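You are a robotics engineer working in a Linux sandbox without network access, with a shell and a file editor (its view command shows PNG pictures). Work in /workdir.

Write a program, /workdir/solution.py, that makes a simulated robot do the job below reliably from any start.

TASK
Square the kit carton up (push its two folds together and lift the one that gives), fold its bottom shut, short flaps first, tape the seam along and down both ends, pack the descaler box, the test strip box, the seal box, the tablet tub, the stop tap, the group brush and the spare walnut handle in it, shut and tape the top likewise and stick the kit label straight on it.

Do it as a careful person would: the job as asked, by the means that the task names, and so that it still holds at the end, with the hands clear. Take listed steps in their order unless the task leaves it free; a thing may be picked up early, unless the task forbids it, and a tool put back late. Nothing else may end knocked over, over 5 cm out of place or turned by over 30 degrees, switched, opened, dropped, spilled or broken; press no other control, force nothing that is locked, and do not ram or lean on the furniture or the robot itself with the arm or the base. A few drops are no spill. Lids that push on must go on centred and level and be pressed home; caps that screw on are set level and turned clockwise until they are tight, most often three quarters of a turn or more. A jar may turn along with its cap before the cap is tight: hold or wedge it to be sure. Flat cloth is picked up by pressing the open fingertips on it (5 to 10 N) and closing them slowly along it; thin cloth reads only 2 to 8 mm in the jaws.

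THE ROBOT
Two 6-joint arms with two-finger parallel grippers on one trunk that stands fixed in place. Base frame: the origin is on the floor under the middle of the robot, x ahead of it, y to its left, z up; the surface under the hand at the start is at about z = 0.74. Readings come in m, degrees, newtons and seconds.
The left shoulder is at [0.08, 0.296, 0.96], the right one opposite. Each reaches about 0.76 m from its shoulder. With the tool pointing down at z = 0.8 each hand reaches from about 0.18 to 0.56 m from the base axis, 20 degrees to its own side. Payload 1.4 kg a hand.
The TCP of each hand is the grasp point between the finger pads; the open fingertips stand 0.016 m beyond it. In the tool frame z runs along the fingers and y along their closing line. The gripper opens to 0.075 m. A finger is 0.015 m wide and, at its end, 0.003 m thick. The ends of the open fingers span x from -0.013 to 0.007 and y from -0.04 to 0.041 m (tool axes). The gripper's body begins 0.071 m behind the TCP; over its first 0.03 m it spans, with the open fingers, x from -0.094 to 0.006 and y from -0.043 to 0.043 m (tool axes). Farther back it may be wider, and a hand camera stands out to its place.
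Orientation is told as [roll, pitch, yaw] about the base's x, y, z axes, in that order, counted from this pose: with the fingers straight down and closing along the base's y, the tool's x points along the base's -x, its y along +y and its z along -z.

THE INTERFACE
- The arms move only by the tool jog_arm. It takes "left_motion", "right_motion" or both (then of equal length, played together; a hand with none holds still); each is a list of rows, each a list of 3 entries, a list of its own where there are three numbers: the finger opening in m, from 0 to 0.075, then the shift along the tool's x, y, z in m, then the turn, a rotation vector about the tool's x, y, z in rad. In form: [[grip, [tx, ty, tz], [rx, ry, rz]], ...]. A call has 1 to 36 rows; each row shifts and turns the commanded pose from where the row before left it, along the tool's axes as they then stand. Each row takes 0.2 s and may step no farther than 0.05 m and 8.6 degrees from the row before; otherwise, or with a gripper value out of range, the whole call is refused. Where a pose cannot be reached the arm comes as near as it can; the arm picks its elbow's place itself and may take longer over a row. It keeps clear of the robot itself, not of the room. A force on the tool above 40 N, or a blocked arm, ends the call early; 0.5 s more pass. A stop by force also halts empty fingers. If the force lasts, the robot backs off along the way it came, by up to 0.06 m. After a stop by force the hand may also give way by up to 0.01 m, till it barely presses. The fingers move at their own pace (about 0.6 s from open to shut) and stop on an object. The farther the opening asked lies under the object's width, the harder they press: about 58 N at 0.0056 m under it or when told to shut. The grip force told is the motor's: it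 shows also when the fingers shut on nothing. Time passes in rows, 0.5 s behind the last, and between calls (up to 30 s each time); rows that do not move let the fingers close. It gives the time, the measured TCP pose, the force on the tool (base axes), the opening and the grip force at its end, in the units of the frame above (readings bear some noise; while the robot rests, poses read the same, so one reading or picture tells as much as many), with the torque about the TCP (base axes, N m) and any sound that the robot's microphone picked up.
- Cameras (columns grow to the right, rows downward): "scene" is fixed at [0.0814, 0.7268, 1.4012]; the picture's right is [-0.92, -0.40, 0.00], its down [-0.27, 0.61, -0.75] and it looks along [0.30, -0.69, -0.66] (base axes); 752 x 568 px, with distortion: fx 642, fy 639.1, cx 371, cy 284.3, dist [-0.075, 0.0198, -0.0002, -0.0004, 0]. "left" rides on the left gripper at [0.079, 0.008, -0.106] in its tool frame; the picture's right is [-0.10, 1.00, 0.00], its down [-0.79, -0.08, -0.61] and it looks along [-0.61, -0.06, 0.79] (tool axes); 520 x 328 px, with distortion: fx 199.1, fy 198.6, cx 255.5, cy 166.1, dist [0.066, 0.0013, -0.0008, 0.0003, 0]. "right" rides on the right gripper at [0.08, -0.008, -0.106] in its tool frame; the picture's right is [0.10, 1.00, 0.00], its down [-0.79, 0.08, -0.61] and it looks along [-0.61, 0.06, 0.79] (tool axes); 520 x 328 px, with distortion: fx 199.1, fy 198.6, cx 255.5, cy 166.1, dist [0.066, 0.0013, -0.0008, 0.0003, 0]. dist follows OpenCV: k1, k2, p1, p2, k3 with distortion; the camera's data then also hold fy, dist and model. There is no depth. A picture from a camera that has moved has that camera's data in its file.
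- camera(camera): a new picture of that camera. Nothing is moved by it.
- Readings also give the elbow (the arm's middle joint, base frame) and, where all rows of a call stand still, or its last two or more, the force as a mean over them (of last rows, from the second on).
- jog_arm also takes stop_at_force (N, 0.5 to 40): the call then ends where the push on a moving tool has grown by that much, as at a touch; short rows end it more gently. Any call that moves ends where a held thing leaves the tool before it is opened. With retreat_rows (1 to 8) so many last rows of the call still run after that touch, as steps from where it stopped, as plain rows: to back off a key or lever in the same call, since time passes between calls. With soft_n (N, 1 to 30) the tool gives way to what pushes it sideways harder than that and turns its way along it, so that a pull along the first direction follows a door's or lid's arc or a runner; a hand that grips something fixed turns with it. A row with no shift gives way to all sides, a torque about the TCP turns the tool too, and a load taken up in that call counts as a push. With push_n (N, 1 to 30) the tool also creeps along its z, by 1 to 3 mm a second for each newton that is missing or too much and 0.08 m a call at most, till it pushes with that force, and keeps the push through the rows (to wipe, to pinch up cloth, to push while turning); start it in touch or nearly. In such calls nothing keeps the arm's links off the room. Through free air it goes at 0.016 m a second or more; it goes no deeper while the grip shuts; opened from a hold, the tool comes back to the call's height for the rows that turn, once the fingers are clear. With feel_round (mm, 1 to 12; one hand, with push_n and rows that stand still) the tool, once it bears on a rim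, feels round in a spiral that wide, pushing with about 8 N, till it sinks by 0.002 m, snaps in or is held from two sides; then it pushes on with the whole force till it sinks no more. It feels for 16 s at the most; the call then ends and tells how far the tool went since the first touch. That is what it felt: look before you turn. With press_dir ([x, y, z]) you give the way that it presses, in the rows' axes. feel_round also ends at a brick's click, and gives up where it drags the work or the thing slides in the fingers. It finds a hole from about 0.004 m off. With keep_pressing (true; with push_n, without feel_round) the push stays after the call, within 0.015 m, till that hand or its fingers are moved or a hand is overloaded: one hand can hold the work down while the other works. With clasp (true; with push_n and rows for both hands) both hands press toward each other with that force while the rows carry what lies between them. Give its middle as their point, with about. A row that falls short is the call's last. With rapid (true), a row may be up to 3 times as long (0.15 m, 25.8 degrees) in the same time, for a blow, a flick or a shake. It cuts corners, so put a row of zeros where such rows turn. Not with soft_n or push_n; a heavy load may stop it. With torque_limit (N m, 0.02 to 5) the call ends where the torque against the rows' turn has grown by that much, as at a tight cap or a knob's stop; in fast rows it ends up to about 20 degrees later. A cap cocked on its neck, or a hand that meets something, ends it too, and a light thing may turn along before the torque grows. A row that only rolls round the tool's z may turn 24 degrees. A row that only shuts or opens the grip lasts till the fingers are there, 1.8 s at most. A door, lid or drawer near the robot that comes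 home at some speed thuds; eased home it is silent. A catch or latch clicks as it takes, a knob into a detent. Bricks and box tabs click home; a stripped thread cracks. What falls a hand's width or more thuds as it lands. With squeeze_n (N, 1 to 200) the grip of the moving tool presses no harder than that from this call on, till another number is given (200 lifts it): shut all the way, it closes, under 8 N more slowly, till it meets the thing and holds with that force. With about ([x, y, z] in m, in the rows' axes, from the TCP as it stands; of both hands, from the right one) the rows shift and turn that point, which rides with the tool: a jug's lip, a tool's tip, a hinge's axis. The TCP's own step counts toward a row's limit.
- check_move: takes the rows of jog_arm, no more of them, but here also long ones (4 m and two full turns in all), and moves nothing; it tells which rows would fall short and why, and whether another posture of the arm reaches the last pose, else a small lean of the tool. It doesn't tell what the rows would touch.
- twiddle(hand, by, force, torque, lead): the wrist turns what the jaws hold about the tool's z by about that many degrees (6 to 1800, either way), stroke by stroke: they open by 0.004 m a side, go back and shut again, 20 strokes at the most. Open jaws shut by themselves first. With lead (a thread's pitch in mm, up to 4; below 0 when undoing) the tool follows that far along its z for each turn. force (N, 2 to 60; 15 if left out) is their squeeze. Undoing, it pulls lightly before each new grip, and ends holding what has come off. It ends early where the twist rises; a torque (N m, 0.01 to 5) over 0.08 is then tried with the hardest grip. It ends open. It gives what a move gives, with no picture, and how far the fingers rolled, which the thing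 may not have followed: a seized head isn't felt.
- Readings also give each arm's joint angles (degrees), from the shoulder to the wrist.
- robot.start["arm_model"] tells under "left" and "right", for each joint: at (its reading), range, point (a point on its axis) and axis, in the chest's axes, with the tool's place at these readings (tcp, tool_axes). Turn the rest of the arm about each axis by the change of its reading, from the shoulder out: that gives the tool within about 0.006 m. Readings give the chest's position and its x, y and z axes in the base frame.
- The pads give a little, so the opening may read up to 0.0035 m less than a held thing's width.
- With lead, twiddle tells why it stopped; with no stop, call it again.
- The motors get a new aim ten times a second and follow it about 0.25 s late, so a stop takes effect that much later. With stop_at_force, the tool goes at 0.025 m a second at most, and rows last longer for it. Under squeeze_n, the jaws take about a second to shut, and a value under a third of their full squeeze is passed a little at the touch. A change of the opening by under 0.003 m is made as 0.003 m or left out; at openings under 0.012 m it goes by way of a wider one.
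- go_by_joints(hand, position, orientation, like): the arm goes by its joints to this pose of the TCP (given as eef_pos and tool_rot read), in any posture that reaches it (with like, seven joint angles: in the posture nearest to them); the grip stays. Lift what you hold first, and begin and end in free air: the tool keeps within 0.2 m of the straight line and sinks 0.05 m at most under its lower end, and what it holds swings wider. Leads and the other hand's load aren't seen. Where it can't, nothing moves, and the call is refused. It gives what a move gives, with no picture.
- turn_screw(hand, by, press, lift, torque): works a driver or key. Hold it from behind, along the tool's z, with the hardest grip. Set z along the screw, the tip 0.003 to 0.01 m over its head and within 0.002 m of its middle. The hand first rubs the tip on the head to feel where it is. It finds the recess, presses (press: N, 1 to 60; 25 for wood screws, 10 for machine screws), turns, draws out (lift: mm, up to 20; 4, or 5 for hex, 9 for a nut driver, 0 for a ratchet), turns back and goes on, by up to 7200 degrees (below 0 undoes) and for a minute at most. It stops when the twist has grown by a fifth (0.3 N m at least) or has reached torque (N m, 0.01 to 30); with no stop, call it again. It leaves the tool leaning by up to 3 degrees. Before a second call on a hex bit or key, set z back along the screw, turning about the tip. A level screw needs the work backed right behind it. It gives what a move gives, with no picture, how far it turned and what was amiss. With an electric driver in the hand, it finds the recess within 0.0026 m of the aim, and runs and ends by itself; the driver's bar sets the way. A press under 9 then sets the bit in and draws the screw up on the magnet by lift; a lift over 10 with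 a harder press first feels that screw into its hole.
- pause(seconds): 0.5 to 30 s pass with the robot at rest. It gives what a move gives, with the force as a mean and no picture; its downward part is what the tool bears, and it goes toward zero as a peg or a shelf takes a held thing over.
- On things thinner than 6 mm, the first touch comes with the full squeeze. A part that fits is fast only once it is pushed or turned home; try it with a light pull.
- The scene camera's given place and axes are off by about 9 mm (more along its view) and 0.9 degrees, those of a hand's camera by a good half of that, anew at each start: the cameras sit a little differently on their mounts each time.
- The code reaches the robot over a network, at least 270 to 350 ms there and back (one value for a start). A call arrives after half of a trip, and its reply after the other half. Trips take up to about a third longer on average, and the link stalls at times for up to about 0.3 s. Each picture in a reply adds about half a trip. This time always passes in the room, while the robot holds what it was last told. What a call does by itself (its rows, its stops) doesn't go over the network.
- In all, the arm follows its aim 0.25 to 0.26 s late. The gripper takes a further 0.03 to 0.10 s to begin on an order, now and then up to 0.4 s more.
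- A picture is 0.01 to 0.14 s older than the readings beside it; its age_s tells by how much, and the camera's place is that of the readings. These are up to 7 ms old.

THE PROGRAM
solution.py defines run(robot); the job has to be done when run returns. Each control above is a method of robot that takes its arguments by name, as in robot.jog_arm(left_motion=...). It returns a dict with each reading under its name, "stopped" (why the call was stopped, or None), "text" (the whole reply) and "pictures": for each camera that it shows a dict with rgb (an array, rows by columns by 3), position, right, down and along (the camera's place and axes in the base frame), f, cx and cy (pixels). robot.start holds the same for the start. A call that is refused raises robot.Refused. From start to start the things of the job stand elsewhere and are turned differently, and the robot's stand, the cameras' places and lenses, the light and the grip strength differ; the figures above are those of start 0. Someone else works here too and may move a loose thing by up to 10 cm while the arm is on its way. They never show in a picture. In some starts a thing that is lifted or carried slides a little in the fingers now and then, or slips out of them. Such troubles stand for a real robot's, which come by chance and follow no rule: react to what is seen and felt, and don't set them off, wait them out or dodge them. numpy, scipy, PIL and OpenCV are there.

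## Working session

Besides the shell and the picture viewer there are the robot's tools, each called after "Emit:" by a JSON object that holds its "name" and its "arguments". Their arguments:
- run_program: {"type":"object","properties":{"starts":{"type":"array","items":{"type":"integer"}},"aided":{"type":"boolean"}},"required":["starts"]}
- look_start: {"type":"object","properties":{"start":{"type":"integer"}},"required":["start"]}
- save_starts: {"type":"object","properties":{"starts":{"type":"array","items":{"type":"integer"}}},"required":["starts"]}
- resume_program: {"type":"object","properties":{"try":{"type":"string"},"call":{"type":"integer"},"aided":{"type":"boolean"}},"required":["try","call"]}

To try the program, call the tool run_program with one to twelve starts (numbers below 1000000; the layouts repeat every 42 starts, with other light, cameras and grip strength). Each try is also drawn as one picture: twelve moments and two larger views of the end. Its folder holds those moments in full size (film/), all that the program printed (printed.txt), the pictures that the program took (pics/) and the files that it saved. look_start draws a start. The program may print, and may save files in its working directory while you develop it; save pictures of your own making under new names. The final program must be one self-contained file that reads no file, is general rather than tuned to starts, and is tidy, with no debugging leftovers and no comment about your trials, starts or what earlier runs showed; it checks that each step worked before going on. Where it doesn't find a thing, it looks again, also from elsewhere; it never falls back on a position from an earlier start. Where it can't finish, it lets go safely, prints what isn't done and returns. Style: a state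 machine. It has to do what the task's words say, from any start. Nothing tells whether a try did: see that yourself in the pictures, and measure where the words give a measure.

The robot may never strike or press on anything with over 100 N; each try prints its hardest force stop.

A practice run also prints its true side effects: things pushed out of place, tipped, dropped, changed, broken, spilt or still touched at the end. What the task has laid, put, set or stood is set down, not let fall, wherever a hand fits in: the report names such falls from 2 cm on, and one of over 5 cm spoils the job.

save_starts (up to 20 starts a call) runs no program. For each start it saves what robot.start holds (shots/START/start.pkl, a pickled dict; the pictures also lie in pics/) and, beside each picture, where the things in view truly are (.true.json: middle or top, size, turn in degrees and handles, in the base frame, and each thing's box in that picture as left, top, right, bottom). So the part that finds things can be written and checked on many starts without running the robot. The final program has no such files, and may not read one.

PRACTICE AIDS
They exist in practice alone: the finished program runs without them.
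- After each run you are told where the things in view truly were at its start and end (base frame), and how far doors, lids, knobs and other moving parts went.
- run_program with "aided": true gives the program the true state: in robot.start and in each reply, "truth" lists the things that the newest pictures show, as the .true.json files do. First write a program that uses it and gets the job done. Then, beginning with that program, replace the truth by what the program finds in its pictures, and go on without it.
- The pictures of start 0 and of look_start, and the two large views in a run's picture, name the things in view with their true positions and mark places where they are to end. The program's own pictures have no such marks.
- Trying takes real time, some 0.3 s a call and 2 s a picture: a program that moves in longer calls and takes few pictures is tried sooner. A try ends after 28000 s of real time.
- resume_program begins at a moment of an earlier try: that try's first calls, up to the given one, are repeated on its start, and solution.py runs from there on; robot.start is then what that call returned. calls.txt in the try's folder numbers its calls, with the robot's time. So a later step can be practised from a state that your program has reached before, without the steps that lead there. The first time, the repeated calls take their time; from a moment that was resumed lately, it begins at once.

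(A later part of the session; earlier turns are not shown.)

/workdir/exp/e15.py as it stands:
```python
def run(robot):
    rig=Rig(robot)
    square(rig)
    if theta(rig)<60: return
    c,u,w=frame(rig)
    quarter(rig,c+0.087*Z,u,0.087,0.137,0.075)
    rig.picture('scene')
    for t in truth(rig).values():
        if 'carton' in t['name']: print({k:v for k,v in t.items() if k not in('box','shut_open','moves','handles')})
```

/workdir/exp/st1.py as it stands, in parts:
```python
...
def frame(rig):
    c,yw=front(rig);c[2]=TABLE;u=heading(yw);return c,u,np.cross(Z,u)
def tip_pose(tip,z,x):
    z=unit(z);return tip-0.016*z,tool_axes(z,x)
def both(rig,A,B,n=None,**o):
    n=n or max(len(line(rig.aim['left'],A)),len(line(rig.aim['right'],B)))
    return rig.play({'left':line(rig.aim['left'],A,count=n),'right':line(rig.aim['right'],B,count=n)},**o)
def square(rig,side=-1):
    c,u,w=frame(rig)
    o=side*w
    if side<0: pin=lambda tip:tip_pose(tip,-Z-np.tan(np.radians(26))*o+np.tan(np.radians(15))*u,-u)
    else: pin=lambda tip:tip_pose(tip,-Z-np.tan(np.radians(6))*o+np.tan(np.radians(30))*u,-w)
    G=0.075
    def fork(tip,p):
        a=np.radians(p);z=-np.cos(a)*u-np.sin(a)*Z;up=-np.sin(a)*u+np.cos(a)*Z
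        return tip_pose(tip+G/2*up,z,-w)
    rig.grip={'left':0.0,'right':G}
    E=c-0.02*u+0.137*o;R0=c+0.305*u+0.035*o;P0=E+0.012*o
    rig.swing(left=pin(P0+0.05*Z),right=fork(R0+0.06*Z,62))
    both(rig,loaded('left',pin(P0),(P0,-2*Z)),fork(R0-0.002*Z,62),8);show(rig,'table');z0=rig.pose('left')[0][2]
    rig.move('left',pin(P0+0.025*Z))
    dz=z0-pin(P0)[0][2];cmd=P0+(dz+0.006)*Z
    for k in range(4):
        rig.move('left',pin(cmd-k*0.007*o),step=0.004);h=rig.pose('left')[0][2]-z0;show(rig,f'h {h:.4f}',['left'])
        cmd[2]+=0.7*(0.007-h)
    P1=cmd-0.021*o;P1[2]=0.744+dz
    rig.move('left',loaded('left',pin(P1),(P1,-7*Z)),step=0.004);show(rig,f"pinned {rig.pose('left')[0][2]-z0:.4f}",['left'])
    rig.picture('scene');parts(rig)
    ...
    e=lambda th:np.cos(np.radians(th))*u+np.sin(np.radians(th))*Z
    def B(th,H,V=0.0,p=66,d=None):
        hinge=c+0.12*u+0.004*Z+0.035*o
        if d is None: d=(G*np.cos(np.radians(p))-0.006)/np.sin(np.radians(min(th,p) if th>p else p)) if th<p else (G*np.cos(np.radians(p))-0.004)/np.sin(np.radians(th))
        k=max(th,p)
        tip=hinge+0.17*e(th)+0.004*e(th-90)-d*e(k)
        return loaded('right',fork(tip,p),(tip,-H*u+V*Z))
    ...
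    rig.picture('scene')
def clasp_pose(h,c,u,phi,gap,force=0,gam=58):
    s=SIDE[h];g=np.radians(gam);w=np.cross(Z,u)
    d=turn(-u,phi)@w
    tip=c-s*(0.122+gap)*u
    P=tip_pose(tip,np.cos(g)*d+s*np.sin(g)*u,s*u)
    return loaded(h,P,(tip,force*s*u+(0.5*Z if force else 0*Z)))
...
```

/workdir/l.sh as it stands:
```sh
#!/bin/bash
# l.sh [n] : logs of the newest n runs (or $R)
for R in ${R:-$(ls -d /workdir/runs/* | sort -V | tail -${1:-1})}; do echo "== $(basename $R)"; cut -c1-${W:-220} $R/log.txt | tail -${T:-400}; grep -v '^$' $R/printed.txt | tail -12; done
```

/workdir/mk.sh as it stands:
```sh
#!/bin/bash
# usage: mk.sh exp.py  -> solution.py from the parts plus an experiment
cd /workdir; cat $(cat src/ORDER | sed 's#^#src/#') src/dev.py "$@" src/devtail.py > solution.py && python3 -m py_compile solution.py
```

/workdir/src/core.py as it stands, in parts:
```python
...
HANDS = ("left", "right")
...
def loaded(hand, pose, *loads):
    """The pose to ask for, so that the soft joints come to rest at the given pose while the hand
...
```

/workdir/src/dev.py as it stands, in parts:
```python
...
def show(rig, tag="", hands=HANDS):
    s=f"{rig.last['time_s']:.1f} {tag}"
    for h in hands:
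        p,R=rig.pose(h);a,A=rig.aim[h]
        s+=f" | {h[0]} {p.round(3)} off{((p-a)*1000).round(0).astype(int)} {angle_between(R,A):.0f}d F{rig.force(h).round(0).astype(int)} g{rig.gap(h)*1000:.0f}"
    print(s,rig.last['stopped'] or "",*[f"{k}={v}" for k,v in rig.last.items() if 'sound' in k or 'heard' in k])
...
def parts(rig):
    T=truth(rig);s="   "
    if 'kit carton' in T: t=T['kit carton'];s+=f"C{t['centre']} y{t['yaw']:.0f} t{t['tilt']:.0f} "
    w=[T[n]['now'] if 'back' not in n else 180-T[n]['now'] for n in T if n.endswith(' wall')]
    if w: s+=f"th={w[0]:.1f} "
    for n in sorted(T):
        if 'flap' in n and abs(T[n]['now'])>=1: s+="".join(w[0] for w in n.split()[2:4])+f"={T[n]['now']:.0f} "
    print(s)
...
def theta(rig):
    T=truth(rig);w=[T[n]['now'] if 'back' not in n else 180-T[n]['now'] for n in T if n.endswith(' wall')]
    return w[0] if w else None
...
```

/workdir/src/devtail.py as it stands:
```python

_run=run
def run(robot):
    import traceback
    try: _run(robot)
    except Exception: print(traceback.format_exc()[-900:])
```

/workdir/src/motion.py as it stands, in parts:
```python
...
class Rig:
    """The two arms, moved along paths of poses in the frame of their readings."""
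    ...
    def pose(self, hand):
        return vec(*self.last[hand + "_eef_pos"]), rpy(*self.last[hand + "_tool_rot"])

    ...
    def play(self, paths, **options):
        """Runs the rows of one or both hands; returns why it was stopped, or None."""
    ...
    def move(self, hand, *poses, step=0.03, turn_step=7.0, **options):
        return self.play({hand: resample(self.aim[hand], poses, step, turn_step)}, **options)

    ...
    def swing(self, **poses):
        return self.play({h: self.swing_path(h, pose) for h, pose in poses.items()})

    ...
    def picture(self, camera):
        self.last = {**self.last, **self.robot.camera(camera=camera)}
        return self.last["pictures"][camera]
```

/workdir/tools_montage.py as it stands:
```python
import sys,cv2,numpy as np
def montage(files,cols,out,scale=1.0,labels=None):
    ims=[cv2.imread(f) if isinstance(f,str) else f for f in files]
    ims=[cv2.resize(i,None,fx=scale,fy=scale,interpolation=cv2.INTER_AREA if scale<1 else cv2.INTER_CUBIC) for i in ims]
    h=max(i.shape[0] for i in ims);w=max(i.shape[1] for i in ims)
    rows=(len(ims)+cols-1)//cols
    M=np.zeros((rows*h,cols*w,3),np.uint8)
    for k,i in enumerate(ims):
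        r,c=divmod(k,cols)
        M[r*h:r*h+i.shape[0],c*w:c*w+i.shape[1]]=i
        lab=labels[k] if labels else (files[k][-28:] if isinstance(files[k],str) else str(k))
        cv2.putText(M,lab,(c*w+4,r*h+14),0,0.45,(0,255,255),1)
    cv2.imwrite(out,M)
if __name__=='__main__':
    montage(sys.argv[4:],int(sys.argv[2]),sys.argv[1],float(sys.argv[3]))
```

Emit:
{"name": "run_program", "arguments": {"starts": [14], "aided": true}}

```text
start 14: the program ran to its end; ended at 70 s after 31 calls; force stops 0; side effects: none; picture: runs/026_start14/film.png
truly, at the start (base frame, m): kit carton middle [0.415, -0.025, 0.742], turned -90.0 degrees; descaler box middle [0.626, 0.173, 0.757], turned 66.0 degrees; kit carton inside top [0.37, -0.025, 0.828], turned -90.0 degrees; test strip box middle [0.344, 0.323, 0.751], turned -66.0 degrees; seal box middle [0.538, 0.19, 0.753], turned -97.0 degrees; tablet tub middle [0.43, 0.33, 0.759], turned 130.0 degrees; stop tap middle [0.59, 0.268, 0.758], turned 49.0 degrees; group brush middle [0.644, 0.07, 0.755], turned -170.0 degrees; spare walnut handle middle [0.637, -0.099, 0.754], turned 162.0 degrees; kit label middle [0.645, -0.25, 0.815], turned -90.0 degrees; kit carton back bottom flap middle [0.321, -0.195, 0.752], turned to 0.0 degrees (shut 90.0, open 0.0); kit carton front bottom flap middle [0.321, -0.025, 0.742], turned to 0.0 degrees (shut 90.0, open 0.0); kit carton left bottom flap middle [0.325, 0.01, 0.749], turned to 0.0 degrees (shut 90.0, open 0.0); kit carton right bottom flap middle [0.325, -0.23, 0.745], turned to -0.0 degrees (shut 90.0, open 0.0); kit carton back wall middle [0.415, -0.195, 0.752], turned to 178.0 degrees (shut 90.0, open 0.0); kit carton left wall middle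 [0.415, 0.01, 0.749], turned to 2.0 degrees (shut 90.0, open 0.0)
truly, at the end (base frame, m): kit carton middle [0.414, -0.031, 0.742], turned -86.0 degrees; descaler box middle [0.626, 0.173, 0.757], turned 66.0 degrees; kit carton inside top [0.369, -0.034, 0.828], turned -86.0 degrees; test strip box middle [0.344, 0.323, 0.751], turned -66.0 degrees; seal box middle [0.538, 0.19, 0.753], turned -97.0 degrees; tablet tub middle [0.43, 0.33, 0.759], turned 130.0 degrees; stop tap middle [0.59, 0.268, 0.758], turned 49.0 degrees; group brush middle [0.644, 0.07, 0.755], turned -170.0 degrees; spare walnut handle middle [0.637, -0.099, 0.754], turned 162.0 degrees; kit label middle [0.645, -0.25, 0.815], turned -90.0 degrees; kit carton back wall middle [0.424, -0.2, 0.753], turned to 177.4 degrees (shut 90.0, open 0.0); kit carton back bottom flap middle [0.331, -0.206, 0.753], turned to 0.0 degrees (shut 90.0, open 0.0); kit carton right wall middle [0.427, -0.236, 0.746], turned to 2.6 degrees (shut 90.0, open 0.0); kit carton right bottom flap middle [0.337, -0.241, 0.746], turned to -0.1 degrees (shut 90.0, open 0.0); kit carton back top flap middle [0.518, -0.194, 0.753], turned to 0.0 degrees (shut 90.0, open 0.0); kit carton right top flap middle [0.516, -0.23, 0.746], turned to -0.0 degrees (shut 90.0, open 0.0)
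truly, parts that move: kit carton back bottom flap turns from 90 (shut) to 0 (open) degrees: 0 at the start, 0 to 0 on the way, 0 at the end; kit carton front bottom flap turns from 90 (shut) to 0 (open) degrees: 0 at the start, 0 to 0.1 on the way, 0.1 at the end; kit carton left bottom flap turns from 90 (shut) to 0 (open) degrees: 0 at the start, 0 to 0.1 on the way, 0.1 at the end; kit carton right bottom flap turns from 90 (shut) to 0 (open) degrees: -0 at the start, -0.1 to -0 on the way, -0.1 at the end; kit carton back wall turns from 90 (shut) to 0 (open) degrees: 178 at the start, 154.9 to 178 on the way, 177.4 at the end; kit carton left wall turns from 90 (shut) to 0 (open) degrees: 2 at the start, 2 to 25.1 on the way, 2.6 at the end; kit carton right wall turns from 90 (shut) to 0 (open) degrees: 2 at the start, 2 to 2.6 on the way, 2.6 at the end; kit carton back top flap turns from 90 (shut) to 0 (open) degrees: 0 at the start, 0 to 0 on the way, 0 at the end
```

```bash
cd /workdir && ./l.sh | tail -n +7; python3 crop.py a 5 0.8 0.38 0 0.85 0.3 '*scene'
```

```text
15.3 pinned 0.0023 | l [0.276 0.002 0.766] off[ 13 -15  18] 5d F[-1  1  7] g0 
   C[0.42, -0.026, 0.742] y-92 t0 th=2.0 
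17.9 touch | r [ 0.38  -0.288  0.772] off[  6 -14  -4] 3d F[ 1 -5  0] g75 
22.2 25 | l [0.276 0.004 0.766] off[ 13 -13  18] 5d F[-1  0  8] g0 | r [ 0.381 -0.274  0.841] off[  7 -15 -11] 5d F[ 2 -3 -2] g75 
   C[0.421, -0.022, 0.742] y-91 t0 th=25.1 
24.1 ease | l [0.276 0.004 0.766] off[ 13 -13  18] 5d F[-2  0  7] g0 | r [ 0.381 -0.276  0.84 ] off[ 5 -4 -2] 2d F[ 3 -2 -2] g75 
   C[0.421, -0.022, 0.742] y-91 t0 th=24.6 
   C[0.421, -0.01, 0.742] y-91 t0 th=2.0 
31.3 by fold | l [0.391 0.13  0.757] off[1 1 3] 0d F[0 0 1] g0 | r [ 0.378 -0.273  0.841] off[ 2 -1 -1] 1d F[0 1 0] g75 
   C[0.421, -0.01, 0.742] y-91 t0 th=2.0 
33.4 stop | l [0.388 0.101 0.754] off[0 4 0] 1d F[ 3  2 -1] g0 | r [ 0.374 -0.256  0.834] off[-1  1  0] 1d F[-1  1  0] g75 
   C[0.415, -0.02, 0.742] y-87 t0 th=2.3 
35.9 H8 | l [0.386 0.082 0.762] off[-1  4 -2] 1d F[0 0 0] g0 | r [ 0.374 -0.237  0.84 ] off[ 1 -1  1] 0d F[0 1 0] g75 
   C[0.414, -0.031, 0.742] y-86 t0 th=2.6 
37.7 H11 | l [0.386 0.071 0.768] off[-1  3 -2] 1d F[-3  1  0] g0 | r [ 0.372 -0.226  0.844] off[ 1 -1  0] 0d F[1 0 2] g75 
   C[0.414, -0.031, 0.742] y-86 t0 th=2.6 
40.5 top 40 | l [0.386 0.08  0.763] off[-2  0  0] 1d F[-3 -1  0] g0 | r [ 0.375 -0.21   0.866] off[-1  1 -3] 1d F[0 0 0] g75 
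   C[0.414, -0.031, 0.742] y-86 t0 th=2.6 
43.8 top 60 | l [0.389 0.087 0.76 ] off[1 0 1] 1d F[-1  0  0] g0 | r [ 0.38  -0.173  0.896] off[ 0  1 -1] 0d F[-1 -1 -1] g75 
   C[0.414, -0.031, 0.742] y-86 t0 th=2.6 
46.9 top 80 | l [0.39  0.091 0.759] off[ 2 -1  3] 1d F[1 0 1] g0 | r [ 0.381 -0.131  0.913] off[-1  1  0] 1d F[-1 -1 -1] g75 
   C[0.414, -0.031, 0.742] y-86 t0 th=2.6 
50.0 top 100 | l [0.389 0.097 0.756] off[1 0 2] 0d F[ 0 -1  0] g0 | r [ 0.381 -0.09   0.906] off[-1  0  2] 0d F[-2  0  0] g75 
   C[0.414, -0.031, 0.742] y-86 t0 th=2.6 
   C[0.414, -0.031, 0.742] y-86 t0 th=2.6 
55.4 top 118 | l [0.394 0.244 0.893] off[-1  1 -2] 1d F[1 0 0] g0 | r [ 0.38  -0.054  0.89 ] off[-3  0  2] 1d F[-1  0  0] g75 
   C[0.414, -0.031, 0.742] y-86 t0 th=2.6 
57.7 top 136 | l [0.394 0.244 0.893] off[-1  1 -2] 1d F[ 2 -1  0] g0 | r [ 0.383 -0.025  0.862] off[0 1 4] 0d F[0 0 1] g75 
   C[0.414, -0.031, 0.742] y-86 t0 th=2.6 
   C[0.414, -0.031, 0.742] y-86 t0 th=2.6 
   C[0.414, -0.031, 0.742] y-86 t0 th=2.6 
```

```bash
cd /workdir
python3 - <<'E'
s=open('exp/st1.py').read()
a=s.index("    def B(th,H,V=0.0,p=66,d=None):");b=s.index('def clasp_pose')
s=s[:a]+'''    p=68
    def B(th,k=1.0):
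        H=k*np.interp(th,[2,25,60,90,110,135],[3.5,4.2,3.8,3.2,2.5,2]);V=k*np.interp(th,[2,25,60,90,110,135],[1,0.6,-0.3,-1.2,-2,-2.5])
        d=np.interp(th,[10,60,90,135],[0.007,0.018,0.024,0.032])
        tip=c+0.12*u+0.004*Z+0.04*o+0.17*e(th)+0.004*e(th-90)-d*e(max(th,p))
        return loaded('right',fork(tip,p),(tip,-H*u+V*Z+0.45*H*o))
    rig.move('right',B(2),step=0.008);show(rig,'touch',['right'])
    t=2
    for top in (25,45,65,90,115,137):
        rig.move('right',*[B(th) for th in np.linspace(t,top,9)[1:]]);show(rig,f'top {top}');parts(rig);t=top
    rig.picture('scene')
    rig.robot.pause(seconds=5)
    rig.move('right',*[B(th,np.interp(th,[95,130],[-0.5,0.7])) for th in np.arange(135,84,-5)]);parts(rig)
    q,R=rig.aim['right'];rig.move('right',(q+0.05*u+0.05*Z,R));parts(rig)
    q,R=rig.pose('left');rig.move('left',(q+0.005*Z+0.005*o,R),(q+0.015*o+0.06*Z+0.03*Y,R),(q+0.015*o+0.10*Z+0.16*Y,R));parts(rig)
    rig.picture('scene')
'''+s[b:]
s=s.replace("fork(R0+0.06*Z,62)","fork(R0+0.06*Z,68)").replace("fork(R0-0.002*Z,62)","fork(R0-0.002*Z,68)").replace("R0=c+0.305*u+0.035*o","R0=c+0.305*u+0.04*o").replace("E=c-0.02*u","E=c-0.01*u").replace("np.radians(26))*o","np.radians(28))*o")
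open('exp/st1.py','w').write(s)
E
./mk.sh exp/st1.py exp/e15.py
```

```text
(no output)
```

Emit:
{"name": "run_program", "arguments": {"starts": [14], "aided": true}}

```text
start 14: the program ran to its end; ended at 47 s after 22 calls; force stops 0; side effects: none; picture: runs/027_start14/film.png
truly, at the start (base frame, m): kit carton middle [0.415, -0.025, 0.742], turned -90.0 degrees; descaler box middle [0.626, 0.173, 0.757], turned 66.0 degrees; kit carton inside top [0.37, -0.025, 0.828], turned -90.0 degrees; test strip box middle [0.344, 0.323, 0.751], turned -66.0 degrees; seal box middle [0.538, 0.19, 0.753], turned -97.0 degrees; tablet tub middle [0.43, 0.33, 0.759], turned 130.0 degrees; stop tap middle [0.59, 0.268, 0.758], turned 49.0 degrees; group brush middle [0.644, 0.07, 0.755], turned -170.0 degrees; spare walnut handle middle [0.637, -0.099, 0.754], turned 162.0 degrees; kit label middle [0.645, -0.25, 0.815], turned -90.0 degrees; kit carton back bottom flap middle [0.321, -0.195, 0.752], turned to 0.0 degrees (shut 90.0, open 0.0); kit carton front bottom flap middle [0.321, -0.025, 0.742], turned to 0.0 degrees (shut 90.0, open 0.0); kit carton left bottom flap middle [0.325, 0.01, 0.749], turned to 0.0 degrees (shut 90.0, open 0.0); kit carton right bottom flap middle [0.325, -0.23, 0.745], turned to -0.0 degrees (shut 90.0, open 0.0); kit carton back wall middle [0.415, -0.195, 0.752], turned to 178.0 degrees (shut 90.0, open 0.0); kit carton left wall middle [0.415, 0.01, 0.749], turned to 2.0 degrees (shut 90.0, open 0.0)
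truly, at the end (base frame, m): kit carton middle [0.44, 0.087, 0.742], turned -98.0 degrees; descaler box middle [0.627, 0.173, 0.757], turned 66.0 degrees; kit carton inside top [0.396, 0.093, 0.828], turned -98.0 degrees; test strip box middle [0.344, 0.323, 0.751], turned -66.0 degrees; seal box middle [0.533, 0.237, 0.753], turned -117.0 degrees; tablet tub middle [0.43, 0.33, 0.759], turned 130.0 degrees; stop tap middle [0.592, 0.27, 0.758], turned 49.0 degrees; group brush middle [0.644, 0.07, 0.755], turned -170.0 degrees; spare walnut handle middle [0.637, -0.099, 0.754], turned 162.0 degrees; kit label middle [0.645, -0.25, 0.815], turned -90.0 degrees; kit carton left bottom flap middle [0.356, 0.137, 0.769], turned to 0.1 degrees (shut 90.0, open 0.0); kit carton front bottom flap middle [0.347, 0.099, 0.742], turned to 0.0 degrees (shut 90.0, open 0.0); kit carton back wall middle [0.418, -0.075, 0.793], turned to 163.9 degrees (shut 90.0, open 0.0); kit carton left wall middle [0.445, 0.126, 0.769], turned to 16.1 degrees (shut 90.0, open 0.0); kit carton right wall middle [0.413, -0.114, 0.766], turned to 16.1 degrees (shut 90.0, open 0.0); kit carton back bottom flap middle [0.325, -0.062, 0.793], turned to 0.0 degrees (shut 90.0, open 0.0)
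truly, parts that move: kit carton back bottom flap turns from 90 (shut) to 0 (open) degrees: 0 at the start, 0 to 0 on the way, 0 at the end; kit carton front bottom flap turns from 90 (shut) to 0 (open) degrees: 0 at the start, 0 to 0.3 on the way, 0 at the end; kit carton left bottom flap turns from 90 (shut) to 0 (open) degrees: 0 at the start, 0 to 0.1 on the way, 0.1 at the end; kit carton right bottom flap turns from 90 (shut) to 0 (open) degrees: -0 at the start, -0 to -0 on the way, -0 at the end; kit carton back wall turns from 90 (shut) to 0 (open) degrees: 178 at the start, 117.9 to 178 on the way, 163.9 at the end; kit carton left wall turns from 90 (shut) to 0 (open) degrees: 2 at the start, 2 to 62.1 on the way, 16.1 at the end; kit carton right wall turns from 90 (shut) to 0 (open) degrees: 2 at the start, 2 to 16.1 on the way, 16.1 at the end; kit carton back top flap turns from 90 (shut) to 0 (open) degrees: 0 at the start, 0 to 0 on the way, 0 at the end
```

```bash
cd /workdir && ./l.sh | tail -n +7; python3 crop.py a 4 0.9 0.38 0 0.85 0.3 '*scene'
```

```text
15.3 pinned 0.0023 | l [ 0.275 -0.008  0.766] off[ 12 -15  19] 5d F[0 0 7] g0 
   C[0.421, -0.026, 0.742] y-92 t0 th=2.0 
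17.9 touch | r [ 0.369 -0.282  0.77 ] off[ 12 -16  -5] 5d F[ 2 -5  0] g75 
20.4 top 25 | l [ 0.274 -0.003  0.766] off[ 12 -10  19] 4d F[0 0 7] g0 | r [ 0.369 -0.266  0.83 ] off[ 12 -18  -9] 5d F[ 1 -5 -1] g75 
   C[0.42, -0.02, 0.742] y-92 t0 th=22.6 
22.8 top 45 | l [ 0.274 -0.003  0.766] off[ 12 -10  19] 4d F[0 1 7] g0 | r [ 0.365 -0.229  0.875] off[  4 -13  -7] 4d F[-1 -3 -2] g75 
   C[0.42, -0.02, 0.742] y-92 t0 th=43.2 
25.3 top 65 | l [ 0.274 -0.003  0.766] off[ 12 -10  19] 4d F[-1  0  7] g0 | r [ 0.365 -0.179  0.904] off[  1 -10  -8] 3d F[ 1 -2 -1] g75 
   C[0.421, -0.02, 0.742] y-92 t0 th=62.1 
27.9 top 90 | l [ 0.273 -0.003  0.763] off[ 11 -10  16] 4d F[-2  0  8] g0 | r [ 0.368 -0.11   0.92 ] off[-1 -3 -1] 1d F[-2  0 -2] g75 
   C[0.44, 0.087, 0.742] y-98 t0 th=16.1 
30.5 top 115 | l [ 0.273 -0.003  0.763] off[ 11 -10  16] 4d F[-1 -1  6] g0 | r [ 0.371 -0.053  0.902] off[-2 -2  1] 0d F[-4 -2  0] g75 
   C[0.44, 0.087, 0.742] y-98 t0 th=16.1 
33.0 top 137 | l [ 0.273 -0.003  0.763] off[ 11 -10  16] 4d F[-1 -1  6] g0 | r [ 0.373 -0.013  0.866] off[-2 -2  0] 1d F[-2 -1  1] g75 
   C[0.44, 0.087, 0.742] y-98 t0 th=16.1 
   C[0.44, 0.087, 0.742] y-98 t0 th=16.1 
   C[0.44, 0.087, 0.742] y-98 t0 th=16.1 
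   C[0.44, 0.087, 0.742] y-98 t0 th=16.1 
```

```bash
cd /workdir
python3 - <<'E'
s=open('exp/st1.py').read()
a=s.index("    p=68\n");b=s.index('def clasp_pose')
s=s[:a]+'''    p=68
    def B(th,H,V,Wc=0,d=None,at=0.04):
        if d is None: d=np.interp(th,[10,60],[0.007,0.018])
        tip=c+0.12*u+0.004*Z+at*o+0.17*e(th)+0.004*e(th-90)-d*e(max(th,p))
        return loaded('right',fork(tip,p),(tip,-H*u+V*Z+Wc*H*o))
    B1=lambda th,k=1:B(th,k*np.interp(th,[2,25,60],[3.5,4,3.8]),k*np.interp(th,[2,25,60],[1,0.6,-0.3]),0.45)
    rig.move('right',B1(2),step=0.008);show(rig,'touch',['right'])
    t=2
    for top in (30,62):
        rig.move('right',*[B1(th) for th in np.linspace(t,top,11)[1:]]);show(rig,f'top {top}');parts(rig);t=top
    rig.robot.pause(seconds=10)
    rig.move('right',*[B1(th,np.interp(th,[15,60],[0.1,0.8])) for th in np.arange(60,5,-5)]);parts(rig)
    q,R=rig.aim['right'];rig.move('right',(q+0.03*u,R));parts(rig)
    stop=lambda tip:tip_pose(tip,-np.cos(np.radians(33))*Z+np.sin(np.radians(33))*u,-w)
    q,R=rig.pose('left')
    rig.move('left',(q+0.003*Z,R),(q+0.04*Z+0.005*o,R),step=0.015);parts(rig)
    rig.picture('scene');c,u,w=frame(rig);S=c-0.12*u+0.001*Z;t=theta(rig)
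    rig.move('left',(q+0.04*Z+0.005*o-0.14*u,R),stop(S-0.025*u+0.05*Z),stop(S-0.025*u));show(rig,'by fold');parts(rig)
    A=lambda H:loaded('left',stop(S),(S,-2*Z+H*u))
    dd=lambda th:np.interp(th,[10,60,90,135],[0.016,0.022,0.024,0.034])
    q,R=B(t,0,0,0,dd(t),0);rig.move('right',(q+0.025*u,R))
    both(rig,A(2),B(t,2,0,0,dd(t),0),6);show(rig,'stop');parts(rig)
    Hs=lambda th:np.interp(th,[15,45,60,90,110,135],[8,6.5,5.5,3.5,2,1])
    Vs=lambda th:np.interp(th,[15,45,60,90,100,120,135],[0,-1.5,-2,-4,-6,-5,-4])
    both(rig,A(8),B(t,8,0,0,dd(t),0),6);show(rig,'H8');parts(rig)
    for top in (25,40,60,80,100):
        T=np.linspace(t,top,8)[1:]
        rig.play({'left':[A(Hs(th)) for th in T],'right':[B(th,Hs(th),Vs(th),0,dd(th),0) for th in T]});show(rig,f'top {top}');parts(rig);t=top
    rig.picture('scene')
    rig.move('left',stop(S-0.04*u+0.04*Z),stop(S-0.14*u+0.14*Z));parts(rig)
    for top in (118,136):
        rig.move('right',*[B(th,Hs(th),Vs(th),0,dd(th),0) for th in np.arange(t,top+.1,3.)]);show(rig,f'top {top}');parts(rig);t=top
    rig.picture('scene')
    rig.robot.pause(seconds=10)
    rig.move('right',*[B(th,0,np.interp(th,[95,130],[3,-2]),0,dd(th),0) for th in np.arange(135,84,-5)]);parts(rig)
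    q,R=rig.aim['right'];rig.move('right',(q+0.05*u+0.05*Z,R));parts(rig)
    rig.picture('scene')
'''+s[b:]
s=s.replace("np.radians(28))*o","np.radians(25))*o").replace("E=c-0.01*u","E=c-0.03*u")
open('exp/st1.py','w').write(s)
E
./mk.sh exp/st1.py exp/e15.py
```

```text
(no output)
```

Emit:
{"name": "run_program", "arguments": {"starts": [14], "aided": true}}

```text
start 14: the program ran to its end; ended at 110 s after 46 calls; force stops 0; side effects: none; picture: runs/028_start14/film.png
truly, at the start (base frame, m): kit carton middle [0.415, -0.025, 0.742], turned -90.0 degrees; descaler box middle [0.626, 0.173, 0.757], turned 66.0 degrees; kit carton inside top [0.37, -0.025, 0.828], turned -90.0 degrees; test strip box middle [0.344, 0.323, 0.751], turned -66.0 degrees; seal box middle [0.538, 0.19, 0.753], turned -97.0 degrees; tablet tub middle [0.43, 0.33, 0.759], turned 130.0 degrees; stop tap middle [0.59, 0.268, 0.758], turned 49.0 degrees; group brush middle [0.644, 0.07, 0.755], turned -170.0 degrees; spare walnut handle middle [0.637, -0.099, 0.754], turned 162.0 degrees; kit label middle [0.645, -0.25, 0.815], turned -90.0 degrees; kit carton back bottom flap middle [0.321, -0.195, 0.752], turned to 0.0 degrees (shut 90.0, open 0.0); kit carton front bottom flap middle [0.321, -0.025, 0.742], turned to 0.0 degrees (shut 90.0, open 0.0); kit carton left bottom flap middle [0.325, 0.01, 0.749], turned to 0.0 degrees (shut 90.0, open 0.0); kit carton right bottom flap middle [0.325, -0.23, 0.745], turned to -0.0 degrees (shut 90.0, open 0.0); kit carton back wall middle [0.415, -0.195, 0.752], turned to 178.0 degrees (shut 90.0, open 0.0); kit carton left wall middle [0.415, 0.01, 0.749], turned to 2.0 degrees (shut 90.0, open 0.0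)
truly, at the end (base frame, m): kit carton middle [0.421, 0.051, 0.742], turned -89.0 degrees; descaler box middle [0.626, 0.173, 0.757], turned 66.0 degrees; kit carton inside top [0.376, 0.05, 0.828], turned -89.0 degrees; test strip box middle [0.344, 0.323, 0.751], turned -66.0 degrees; seal box middle [0.54, 0.21, 0.753], turned -94.0 degrees; tablet tub middle [0.44, 0.319, 0.766], turned -177.0 degrees; stop tap middle [0.59, 0.268, 0.758], turned 49.0 degrees; group brush middle [0.644, 0.07, 0.755], turned -170.0 degrees; spare walnut handle middle [0.637, -0.099, 0.754], turned 162.0 degrees; kit label middle [0.645, -0.25, 0.815], turned -90.0 degrees; kit carton back bottom flap middle [0.327, 0.059, 0.915], turned to 0.4 degrees (shut 90.0, open 0.0); kit carton back wall middle [0.421, 0.062, 0.915], turned to 86.5 degrees (shut 90.0, open 0.0); kit carton left bottom flap middle [0.328, 0.176, 0.828], turned to -0.1 degrees (shut 90.0, open 0.0); kit carton left wall middle [0.418, 0.178, 0.828], turned to 93.5 degrees (shut 90.0, open 0.0); kit carton right bottom flap middle [0.333, -0.066, 0.828], turned to 1.3 degrees (shut 90.0, open 0.0); kit carton right wall middle [0.423, -0.065, 0.829], turned to 93.5 degrees (shut 90.0, open 0.0)
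truly, parts that move: kit carton back bottom flap turns from 90 (shut) to 0 (open) degrees: 0 at the start, 0 to 0.4 on the way, 0.4 at the end; kit carton front bottom flap turns from 90 (shut) to 0 (open) degrees: 0 at the start, 0 to 0.5 on the way, 0.5 at the end; kit carton left bottom flap turns from 90 (shut) to 0 (open) degrees: 0 at the start, -0.1 to 0.1 on the way, -0.1 at the end; kit carton right bottom flap turns from 90 (shut) to 0 (open) degrees: -0 at the start, -0.1 to 1.3 on the way, 1.3 at the end; kit carton back wall turns from 90 (shut) to 0 (open) degrees: 178 at the start, 45 to 178 on the way, 86.5 at the end; kit carton left wall turns from 90 (shut) to 0 (open) degrees: 2 at the start, 2 to 135 on the way, 93.5 at the end; kit carton right wall turns from 90 (shut) to 0 (open) degrees: 2 at the start, 2 to 135 on the way, 93.5 at the end; kit carton left top flap turns from 90 (shut) to 0 (open) degrees: 0 at the start, 0 to 0.9 on the way, 0.9 at the end
```

```bash
cd /workdir && ./l.sh | tail -n +7; python3 crop.py a 4 0.9 0.38 0 0.85 0.3 '*scene'
```

```text
15.3 pinned 0.0020 | l [0.275 0.011 0.765] off[ 12 -16  17] 4d F[-1  0  7] g0 
   C[0.419, -0.026, 0.742] y-92 t0 th=2.0 
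18.1 touch | r [ 0.368 -0.283  0.77 ] off[ 12 -17  -5] 5d F[ 4 -7  0] g75 
21.0 top 30 | l [0.275 0.015 0.765] off[ 12 -12  17] 4d F[-1  0  8] g0 | r [ 0.366 -0.26   0.842] off[ 10 -18  -8] 5d F[ 0 -4 -1] g75 
   C[0.419, -0.022, 0.742] y-92 t0 th=27.7 
23.9 top 62 | l [0.274 0.016 0.763] off[ 11 -11  14] 4d F[-1  0  8] g0 | r [ 0.362 -0.179  0.904] off[ 0 -3 -5] 1d F[-2 -1  0] g75 
   C[0.43, 0.046, 0.742] y-94 t0 th=2.3 
   C[0.43, 0.046, 0.742] y-94 t0 th=2.3 
   C[0.43, 0.046, 0.742] y-94 t0 th=2.3 
   C[0.43, 0.046, 0.742] y-94 t0 th=2.3 
47.1 by fold | l [0.443 0.2   0.756] off[2 0 2] 0d F[3 0 1] g0 | r [ 0.369 -0.309  0.793] off[1 0 0] 0d F[-1  0  0] g75 
   C[0.43, 0.046, 0.742] y-94 t0 th=2.3 
50.9 stop | l [0.437 0.171 0.751] off[0 2 0] 0d F[ 2  1 -1] g0 | r [ 0.412 -0.215  0.769] off[ -1 -16   5] 3d F[-1 -2  4] g75 
   C[0.43, 0.046, 0.742] y-94 t0 th=2.3 
53.0 H8 | l [0.437 0.168 0.752] off[ 6 23 -8] 5d F[1 6 1] g0 | r [ 0.413 -0.207  0.77 ] off[ -2 -33  -4] 8d F[-2 -7  3] g75 
   C[0.429, 0.046, 0.742] y-94 t0 th=2.3 
55.5 top 25 | l [0.435 0.168 0.752] off[ 3 20 -8] 4d F[ 1  6 -2] g0 | r [ 0.416 -0.183  0.826] off[  0 -22 -10] 5d F[ 3 -4  0] g75 
   C[0.429, 0.044, 0.742] y-93 t0 th=27.2 
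57.8 top 40 | l [0.435 0.168 0.752] off[ 3 18 -7] 4d F[ 0  5 -1] g0 | r [ 0.419 -0.159  0.861] off[  2 -18  -8] 4d F[ 0 -4  1] g75 
   C[0.43, 0.044, 0.742] y-93 t0 th=41.3 
60.0 top 60 | l [0.436 0.169 0.751] off[ 2 13 -5] 3d F[ 4  4 -1] g0 | r [ 0.422 -0.111  0.901] off[ 1 -9 -1] 2d F[-1 -3  0] g75 
   C[0.431, 0.043, 0.743] y-93 t1 th=61.4 
62.4 top 80 | l [0.435 0.169 0.751] off[ 1  9 -4] 2d F[1 2 0] g0 | r [ 0.426 -0.07   0.924] off[  3 -12  10] 1d F[-3 -5  4] g75 
   C[0.432, 0.043, 0.747] y-92 t2 th=75.8 
64.7 top 100 | l [0.435 0.17  0.751] off[ 0  3 -2] 1d F[0 1 1] g0 | r [ 0.426 -0.014  0.919] off[ 2  2 20] 3d F[-4 -2  3] g75 
   C[0.432, 0.042, 0.743] y-92 t1 th=100.8 
   C[0.432, 0.043, 0.742] y-92 t0 th=99.9 
70.1 top 118 | l [0.45  0.313 0.896] off[ 1 -1  2] 1d F[-1 -1  0] g0 | r [0.429 0.028 0.903] off[ 2  8 20] 4d F[-3 -2  3] g75 
   C[0.432, 0.044, 0.742] y-92 t0 th=118.2 
72.5 top 136 | l [0.45  0.313 0.896] off[ 1 -1  2] 1d F[-2 -2  0] g0 | r [0.43  0.055 0.875] off[ 1  6 19] 3d F[3 2 3] g75 
   C[0.432, 0.039, 0.742] y-93 t0 th=135.0 
   C[0.429, 0.034, 0.742] y-93 t0 th=94.3 
   C[0.429, 0.034, 0.742] y-93 t0 th=93.4 
96.2 clasp | l [0.428 0.17  0.835] off[ 5  9 -1] 2d F[1 4 1] g75 | r [ 0.415 -0.101  0.836] off[ 5 -8 -2] 2d F[-1 -4  1] g75 
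   C[0.436, 0.034, 0.742] y-91 t0 th=91.5 
100.1 half | l [0.394 0.146 0.941] off[ 1  1 -1] 0d F[0 0 0] g75 | r [ 0.387 -0.111  0.943] off[ 1  0 -1] 1d F[0 0 0] g75 
   C[0.421, 0.051, 0.742] y-89 t0 th=81.7 
104.2 down | l [0.384 0.118 0.94 ] off[ 18 -11  54] 12d F[-2 -4 15] g74 | r [ 0.366 -0.13   0.888] off[1 0 2] 0d F[0 0 1] g75 
   C[0.421, 0.051, 0.742] y-89 t0 th=72.9 
   C[0.421, 0.051, 0.742] y-89 t0 th=89.1 
{'name': 'kit carton', 'centre': [0.421, 0.051, 0.742], 'size': [0.24, 0.101, 0.004], 'yaw': -89.0, 'tilt': 0, 'foot_top_z': [0.74, 0.743]}
{'name': 'kit carton inside', 'top': [0.376, 0.05, 0.828], 'size': [0.228, 0.158], 'yaw': -89.0}
{'name': 'kit carton back bottom flap', 'centre': [0.327, 0.059, 0.915], 'axis': [0.02, -1.0, 0.0], 'pivot': [0.37, 0.06, 0.915], 'now': 0.4}
{'name': 'kit carton back wall', 'centre': [0.421, 0.062, 0.915], 'axis': [-1.0, -0.02, 0.0], 'pivot': [0.423, -0.058, 0.913], 'now': 86.5}
{'name': 'kit carton left bottom flap', 'centre': [0.328, 0.176, 0.828], 'axis': [0.0, 0.06, 1.0], 'pivot': [0.371, 0.177, 0.828], 'now': -0.1}
{'name': 'kit carton left wall', 'centre': [0.418, 0.178, 0.828], 'axis': [-1.0, -0.02, 0.0], 'pivot': [0.418, 0.182, 0.913], 'now': 93.5}
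{'name': 'kit carton right bottom flap', 'centre': [0.333, -0.066, 0.828], 'axis': [0.0, -0.06, -1.0], 'pivot': [0.377, -0.067, 0.828], 'now': 1.3}
{'name': 'kit carton right wall', 'centre': [0.423, -0.065, 0.829], 'axis': [-1.0, -0.02, 0.0], 'pivot': [0.423, -0.069, 0.743], 'now': 93.5}
```

```bash
cd /workdir
tail -18 runs/028_start14/calls.txt | cut -c1-110; python3 crop.py a 4 1 0.4 0.03 0.85 0.25 '04*scene' '05*scene'
```

```text
29 70.1 s jog_arm
30 72.5 s jog_arm
31 72.8 s camera
32 83.9 s pause
33 87.0 s jog_arm
34 88.5 s jog_arm
35 88.8 s camera
36 92.2 s jog_arm
37 93.7 s jog_arm
38 96.2 s jog_arm
39 96.6 s camera
40 100.1 s jog_arm
41 100.5 s camera
42 104.2 s jog_arm
43 106.4 s jog_arm
44 106.8 s camera
45 109.2 s jog_arm
46 109.7 s camera
```

View /workdir/tmp/a.png

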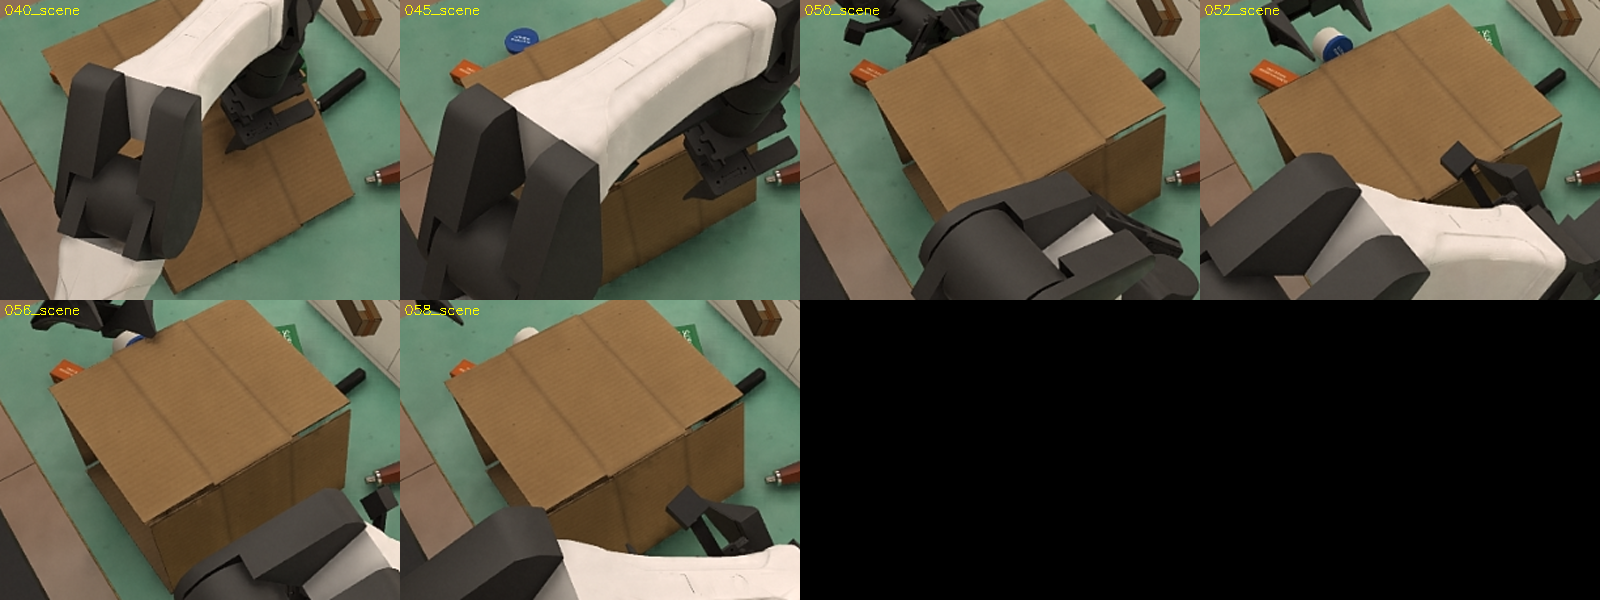

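```bash
cd /workdir && cat > exp/e16.py <<'E'
def run(robot):
    rig=Rig(robot);rig.picture('scene')
    c,u,w=frame(rig);c=c+0.10*Z;p0=37
    rig.grip={h:0.075 for h in HANDS}
    rig.swing(**{h:(clasp_pose(h,c+0.08*Z,u,p0+15,0.04)) for h in HANDS})
    both(rig,*[clasp_pose(h,c,u,p0,0.015) for h in HANDS])
    for F in (4,8):
        both(rig,*[clasp_pose(h,c,u,p0,0,F) for h in HANDS],n=6);show(rig,f'clasp {F}');parts(rig)
        for z in (0.01,0.02,0.03,0.03,0.0):
            both(rig,*[clasp_pose(h,c+z*Z,u,p0,0,F) for h in HANDS],n=4);show(rig,f'z {z}');parts(rig)
E
./mk.sh exp/st1.py exp/e16.py
```

```text
(no output)
```

Emit:
{"name": "resume_program", "arguments": {"try": "runs/028_start14", "call": 34, "aided": true}}

```text
start 14: the program ran to its end; ended at 115 s after 15 calls; force stops 0; side effects: wk carton right is still touched; wk carton left is still touched; picture: runs/029_start14/film.png
truly, at the start (base frame, m): kit carton middle [0.415, -0.025, 0.742], turned -90.0 degrees; descaler box middle [0.626, 0.173, 0.757], turned 66.0 degrees; kit carton inside top [0.37, -0.025, 0.828], turned -90.0 degrees; test strip box middle [0.344, 0.323, 0.751], turned -66.0 degrees; seal box middle [0.538, 0.19, 0.753], turned -97.0 degrees; tablet tub middle [0.43, 0.33, 0.759], turned 130.0 degrees; stop tap middle [0.59, 0.268, 0.758], turned 49.0 degrees; group brush middle [0.644, 0.07, 0.755], turned -170.0 degrees; spare walnut handle middle [0.637, -0.099, 0.754], turned 162.0 degrees; kit label middle [0.645, -0.25, 0.815], turned -90.0 degrees; kit carton back bottom flap middle [0.321, -0.195, 0.752], turned to 0.0 degrees (shut 90.0, open 0.0); kit carton front bottom flap middle [0.321, -0.025, 0.742], turned to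 0.0 degrees (shut 90.0, open 0.0); kit carton left bottom flap middle [0.325, 0.01, 0.749], turned to 0.0 degrees (shut 90.0, open 0.0); kit carton right bottom flap middle [0.325, -0.23, 0.745], turned to -0.0 degrees (shut 90.0, open 0.0); kit carton back wall middle [0.415, -0.195, 0.752], turned to 178.0 degrees (shut 90.0, open 0.0); kit carton left wall middle [0.415, 0.01, 0.749], turned to 2.0 degrees (shut 90.0, open 0.0)
truly, at the end (base frame, m): kit carton middle [0.429, 0.037, 0.742], turned -89.0 degrees; descaler box middle [0.626, 0.173, 0.757], turned 66.0 degrees; kit carton inside top [0.384, 0.037, 0.828], turned -89.0 degrees; test strip box middle [0.344, 0.323, 0.751], turned -66.0 degrees; seal box middle [0.54, 0.21, 0.753], turned -94.0 degrees; tablet tub middle [0.43, 0.33, 0.759], turned 130.0 degrees; stop tap middle [0.59, 0.268, 0.758], turned 49.0 degrees; group brush middle [0.644, 0.07, 0.755], turned -170.0 degrees; spare walnut handle middle [0.637, -0.099, 0.754], turned 162.0 degrees; kit label middle [0.645, -0.25, 0.815], turned -90.0 degrees; kit carton right wall middle [0.43, -0.086, 0.829], turned to 89.4 degrees (shut 90.0, open 0.0); kit carton left wall middle [0.428, 0.158, 0.829], turned to 89.4 degrees (shut 90.0, open 0.0); kit carton right bottom flap middle [0.34, -0.087, 0.828], turned to -0.1 degrees (shut 90.0, open 0.0); kit carton left top flap middle [0.518, 0.158, 0.829], turned to 0.9 degrees (shut 90.0, open 0.0); kit carton right top flap middle [0.52, -0.085, 0.828], turned to -0.1 degrees (shut 90.0, open 0.0); kit carton left bottom flap middle [0.338, 0.157, 0.829], turned to -0.1 degrees (shut 90.0, open 0.0)
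truly, parts that move: kit carton back bottom flap turns from 90 (shut) to 0 (open) degrees: 0 at the start, 0 to 0.4 on the way, 0.4 at the end; kit carton front bottom flap turns from 90 (shut) to 0 (open) degrees: 0 at the start, 0 to 0.5 on the way, 0.5 at the end; kit carton left bottom flap turns from 90 (shut) to 0 (open) degrees: 0 at the start, -0.1 to 0.1 on the way, -0.1 at the end; kit carton right bottom flap turns from 90 (shut) to 0 (open) degrees: -0 at the start, -0.1 to -0 on the way, -0.1 at the end; kit carton back wall turns from 90 (shut) to 0 (open) degrees: 178 at the start, 45 to 178 on the way, 86.6 at the end; kit carton left wall turns from 90 (shut) to 0 (open) degrees: 2 at the start, 2 to 135 on the way, 89.4 at the end; kit carton right wall turns from 90 (shut) to 0 (open) degrees: 2 at the start, 2 to 135 on the way, 89.4 at the end; kit carton left top flap turns from 90 (shut) to 0 (open) degrees: 0 at the start, 0 to 0.9 on the way, 0.9 at the end
```

```bash
cd /workdir && ./l.sh
```

```text
== 029_start14
95.8 clasp 4 | l [0.428 0.171 0.844] off[ 5  9 -5] 2d F[0 5 1] g75 | r [ 0.415 -0.1    0.854] off[ 5 -7  3] 2d F[ 0 -4 -2] g75 
   C[0.43, 0.034, 0.742] y-92 t0 th=91.7 
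97.6 z 0.01 | l [0.429 0.171 0.853] off[ 6 10 -6] 2d F[ 2  3 -2] g75 | r [ 0.416 -0.1    0.862] off[ 6 -7  1] 2d F[ 1 -4 -2] g75 
   C[0.43, 0.034, 0.742] y-92 t0 th=91.6 
99.3 z 0.02 | l [0.43  0.171 0.864] off[ 6 10 -5] 2d F[ 1  4 -1] g75 | r [ 0.417 -0.1    0.872] off[ 7 -7  1] 2d F[ 1 -4  0] g75 
   C[0.429, 0.034, 0.742] y-92 t0 th=91.4 
101.0 z 0.03 | l [0.43  0.171 0.874] off[ 7  9 -5] 2d F[0 4 0] g75 | r [ 0.416 -0.1    0.883] off[ 6 -7  2] 2d F[ 1 -4 -1] g75 
   C[0.429, 0.034, 0.742] y-92 t0 th=91.3 
102.7 z 0.03 | l [0.43  0.171 0.874] off[ 7  9 -5] 2d F[ 1  4 -1] g75 | r [ 0.416 -0.1    0.882] off[ 6 -7  2] 2d F[ 1 -4 -1] g75 
   C[0.429, 0.034, 0.742] y-92 t0 th=91.2 
104.4 z 0.0 | l [0.428 0.171 0.846] off[ 5  9 -3] 2d F[0 4 2] g75 | r [ 0.415 -0.101  0.853] off[ 5 -8  3] 2d F[-2 -5  1] g75 
   C[0.429, 0.035, 0.742] y-91 t0 th=91.2 
106.5 clasp 8 | l [0.428 0.169 0.846] off[11 16 -5] 4d F[-1  7  0] g75 | r [ 0.416 -0.099  0.853] off[ 11 -14  -1] 4d F[ 0 -8  1] g75 
   C[0.429, 0.037, 0.742] y-90 t0 th=89.7 
108.2 z 0.01 | l [0.427 0.169 0.853] off[11 15 -8] 4d F[ 0  7 -1] g75 | r [ 0.416 -0.1    0.863] off[ 12 -14  -1] 4d F[ 0 -6 -2] g75 
   C[0.429, 0.037, 0.742] y-90 t0 th=89.7 
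109.8 z 0.02 | l [0.428 0.169 0.863] off[11 16 -8] 4d F[1 8 0] g75 | r [ 0.416 -0.1    0.873] off[ 12 -14  -1] 4d F[ 1 -7 -1] g75 
   C[0.429, 0.037, 0.742] y-90 t0 th=89.6 
111.5 z 0.03 | l [0.428 0.169 0.873] off[11 15 -8] 4d F[ 2  7 -1] g75 | r [ 0.416 -0.1    0.883] off[ 12 -14  -1] 4d F[ 3 -8 -4] g75 
   C[0.429, 0.037, 0.742] y-90 t0 th=89.6 
113.3 z 0.03 | l [0.428 0.169 0.873] off[11 15 -8] 4d F[ 1  7 -1] g75 | r [ 0.416 -0.1    0.882] off[ 12 -14  -2] 4d F[ 1 -7 -1] g75 
   C[0.429, 0.037, 0.742] y-90 t0 th=89.6 
115.0 z 0.0 | l [0.426 0.169 0.846] off[10 15 -5] 4d F[-1  7  2] g75 | r [ 0.416 -0.1    0.854] off[ 11 -14   0] 4d F[-1 -8  2] g75 
   C[0.429, 0.037, 0.742] y-89 t0 th=89.4 
```

```bash
cd /workdir && cat > exp/e16.py <<'E'
def run(robot):
    rig=Rig(robot);rig.picture('scene')
    c,u,w=frame(rig);c=c+0.10*Z;p0=37
    for g,gam in ((0.075,58),(0.0,58),(0.075,80)):
        rig.grip={h:g for h in HANDS}
        cp=lambda h,*a:clasp_pose(h,*a,gam=gam)
        rig.swing(**{h:(cp(h,c+0.04*Z,u,p0+15,0.04)) for h in HANDS})
        both(rig,*[cp(h,c,u,p0,0.015) for h in HANDS])
        F=6
        both(rig,*[cp(h,c,u,p0,0,F) for h in HANDS],n=6);show(rig,f'clasp {F}');parts(rig)
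        rig.picture('left');rig.picture('right');rig.picture('scene')
        for z,n in ((0.03,1),(0.03,3),(0.0,4)):
            both(rig,*[cp(h,c+z*Z,u,p0,0,F) for h in HANDS],n=n);show(rig,f'z {z}');parts(rig)
        both(rig,*[cp(h,c,u,p0,0.02) for h in HANDS])
E
./mk.sh exp/st1.py exp/e16.py
```

```text
(no output)
```

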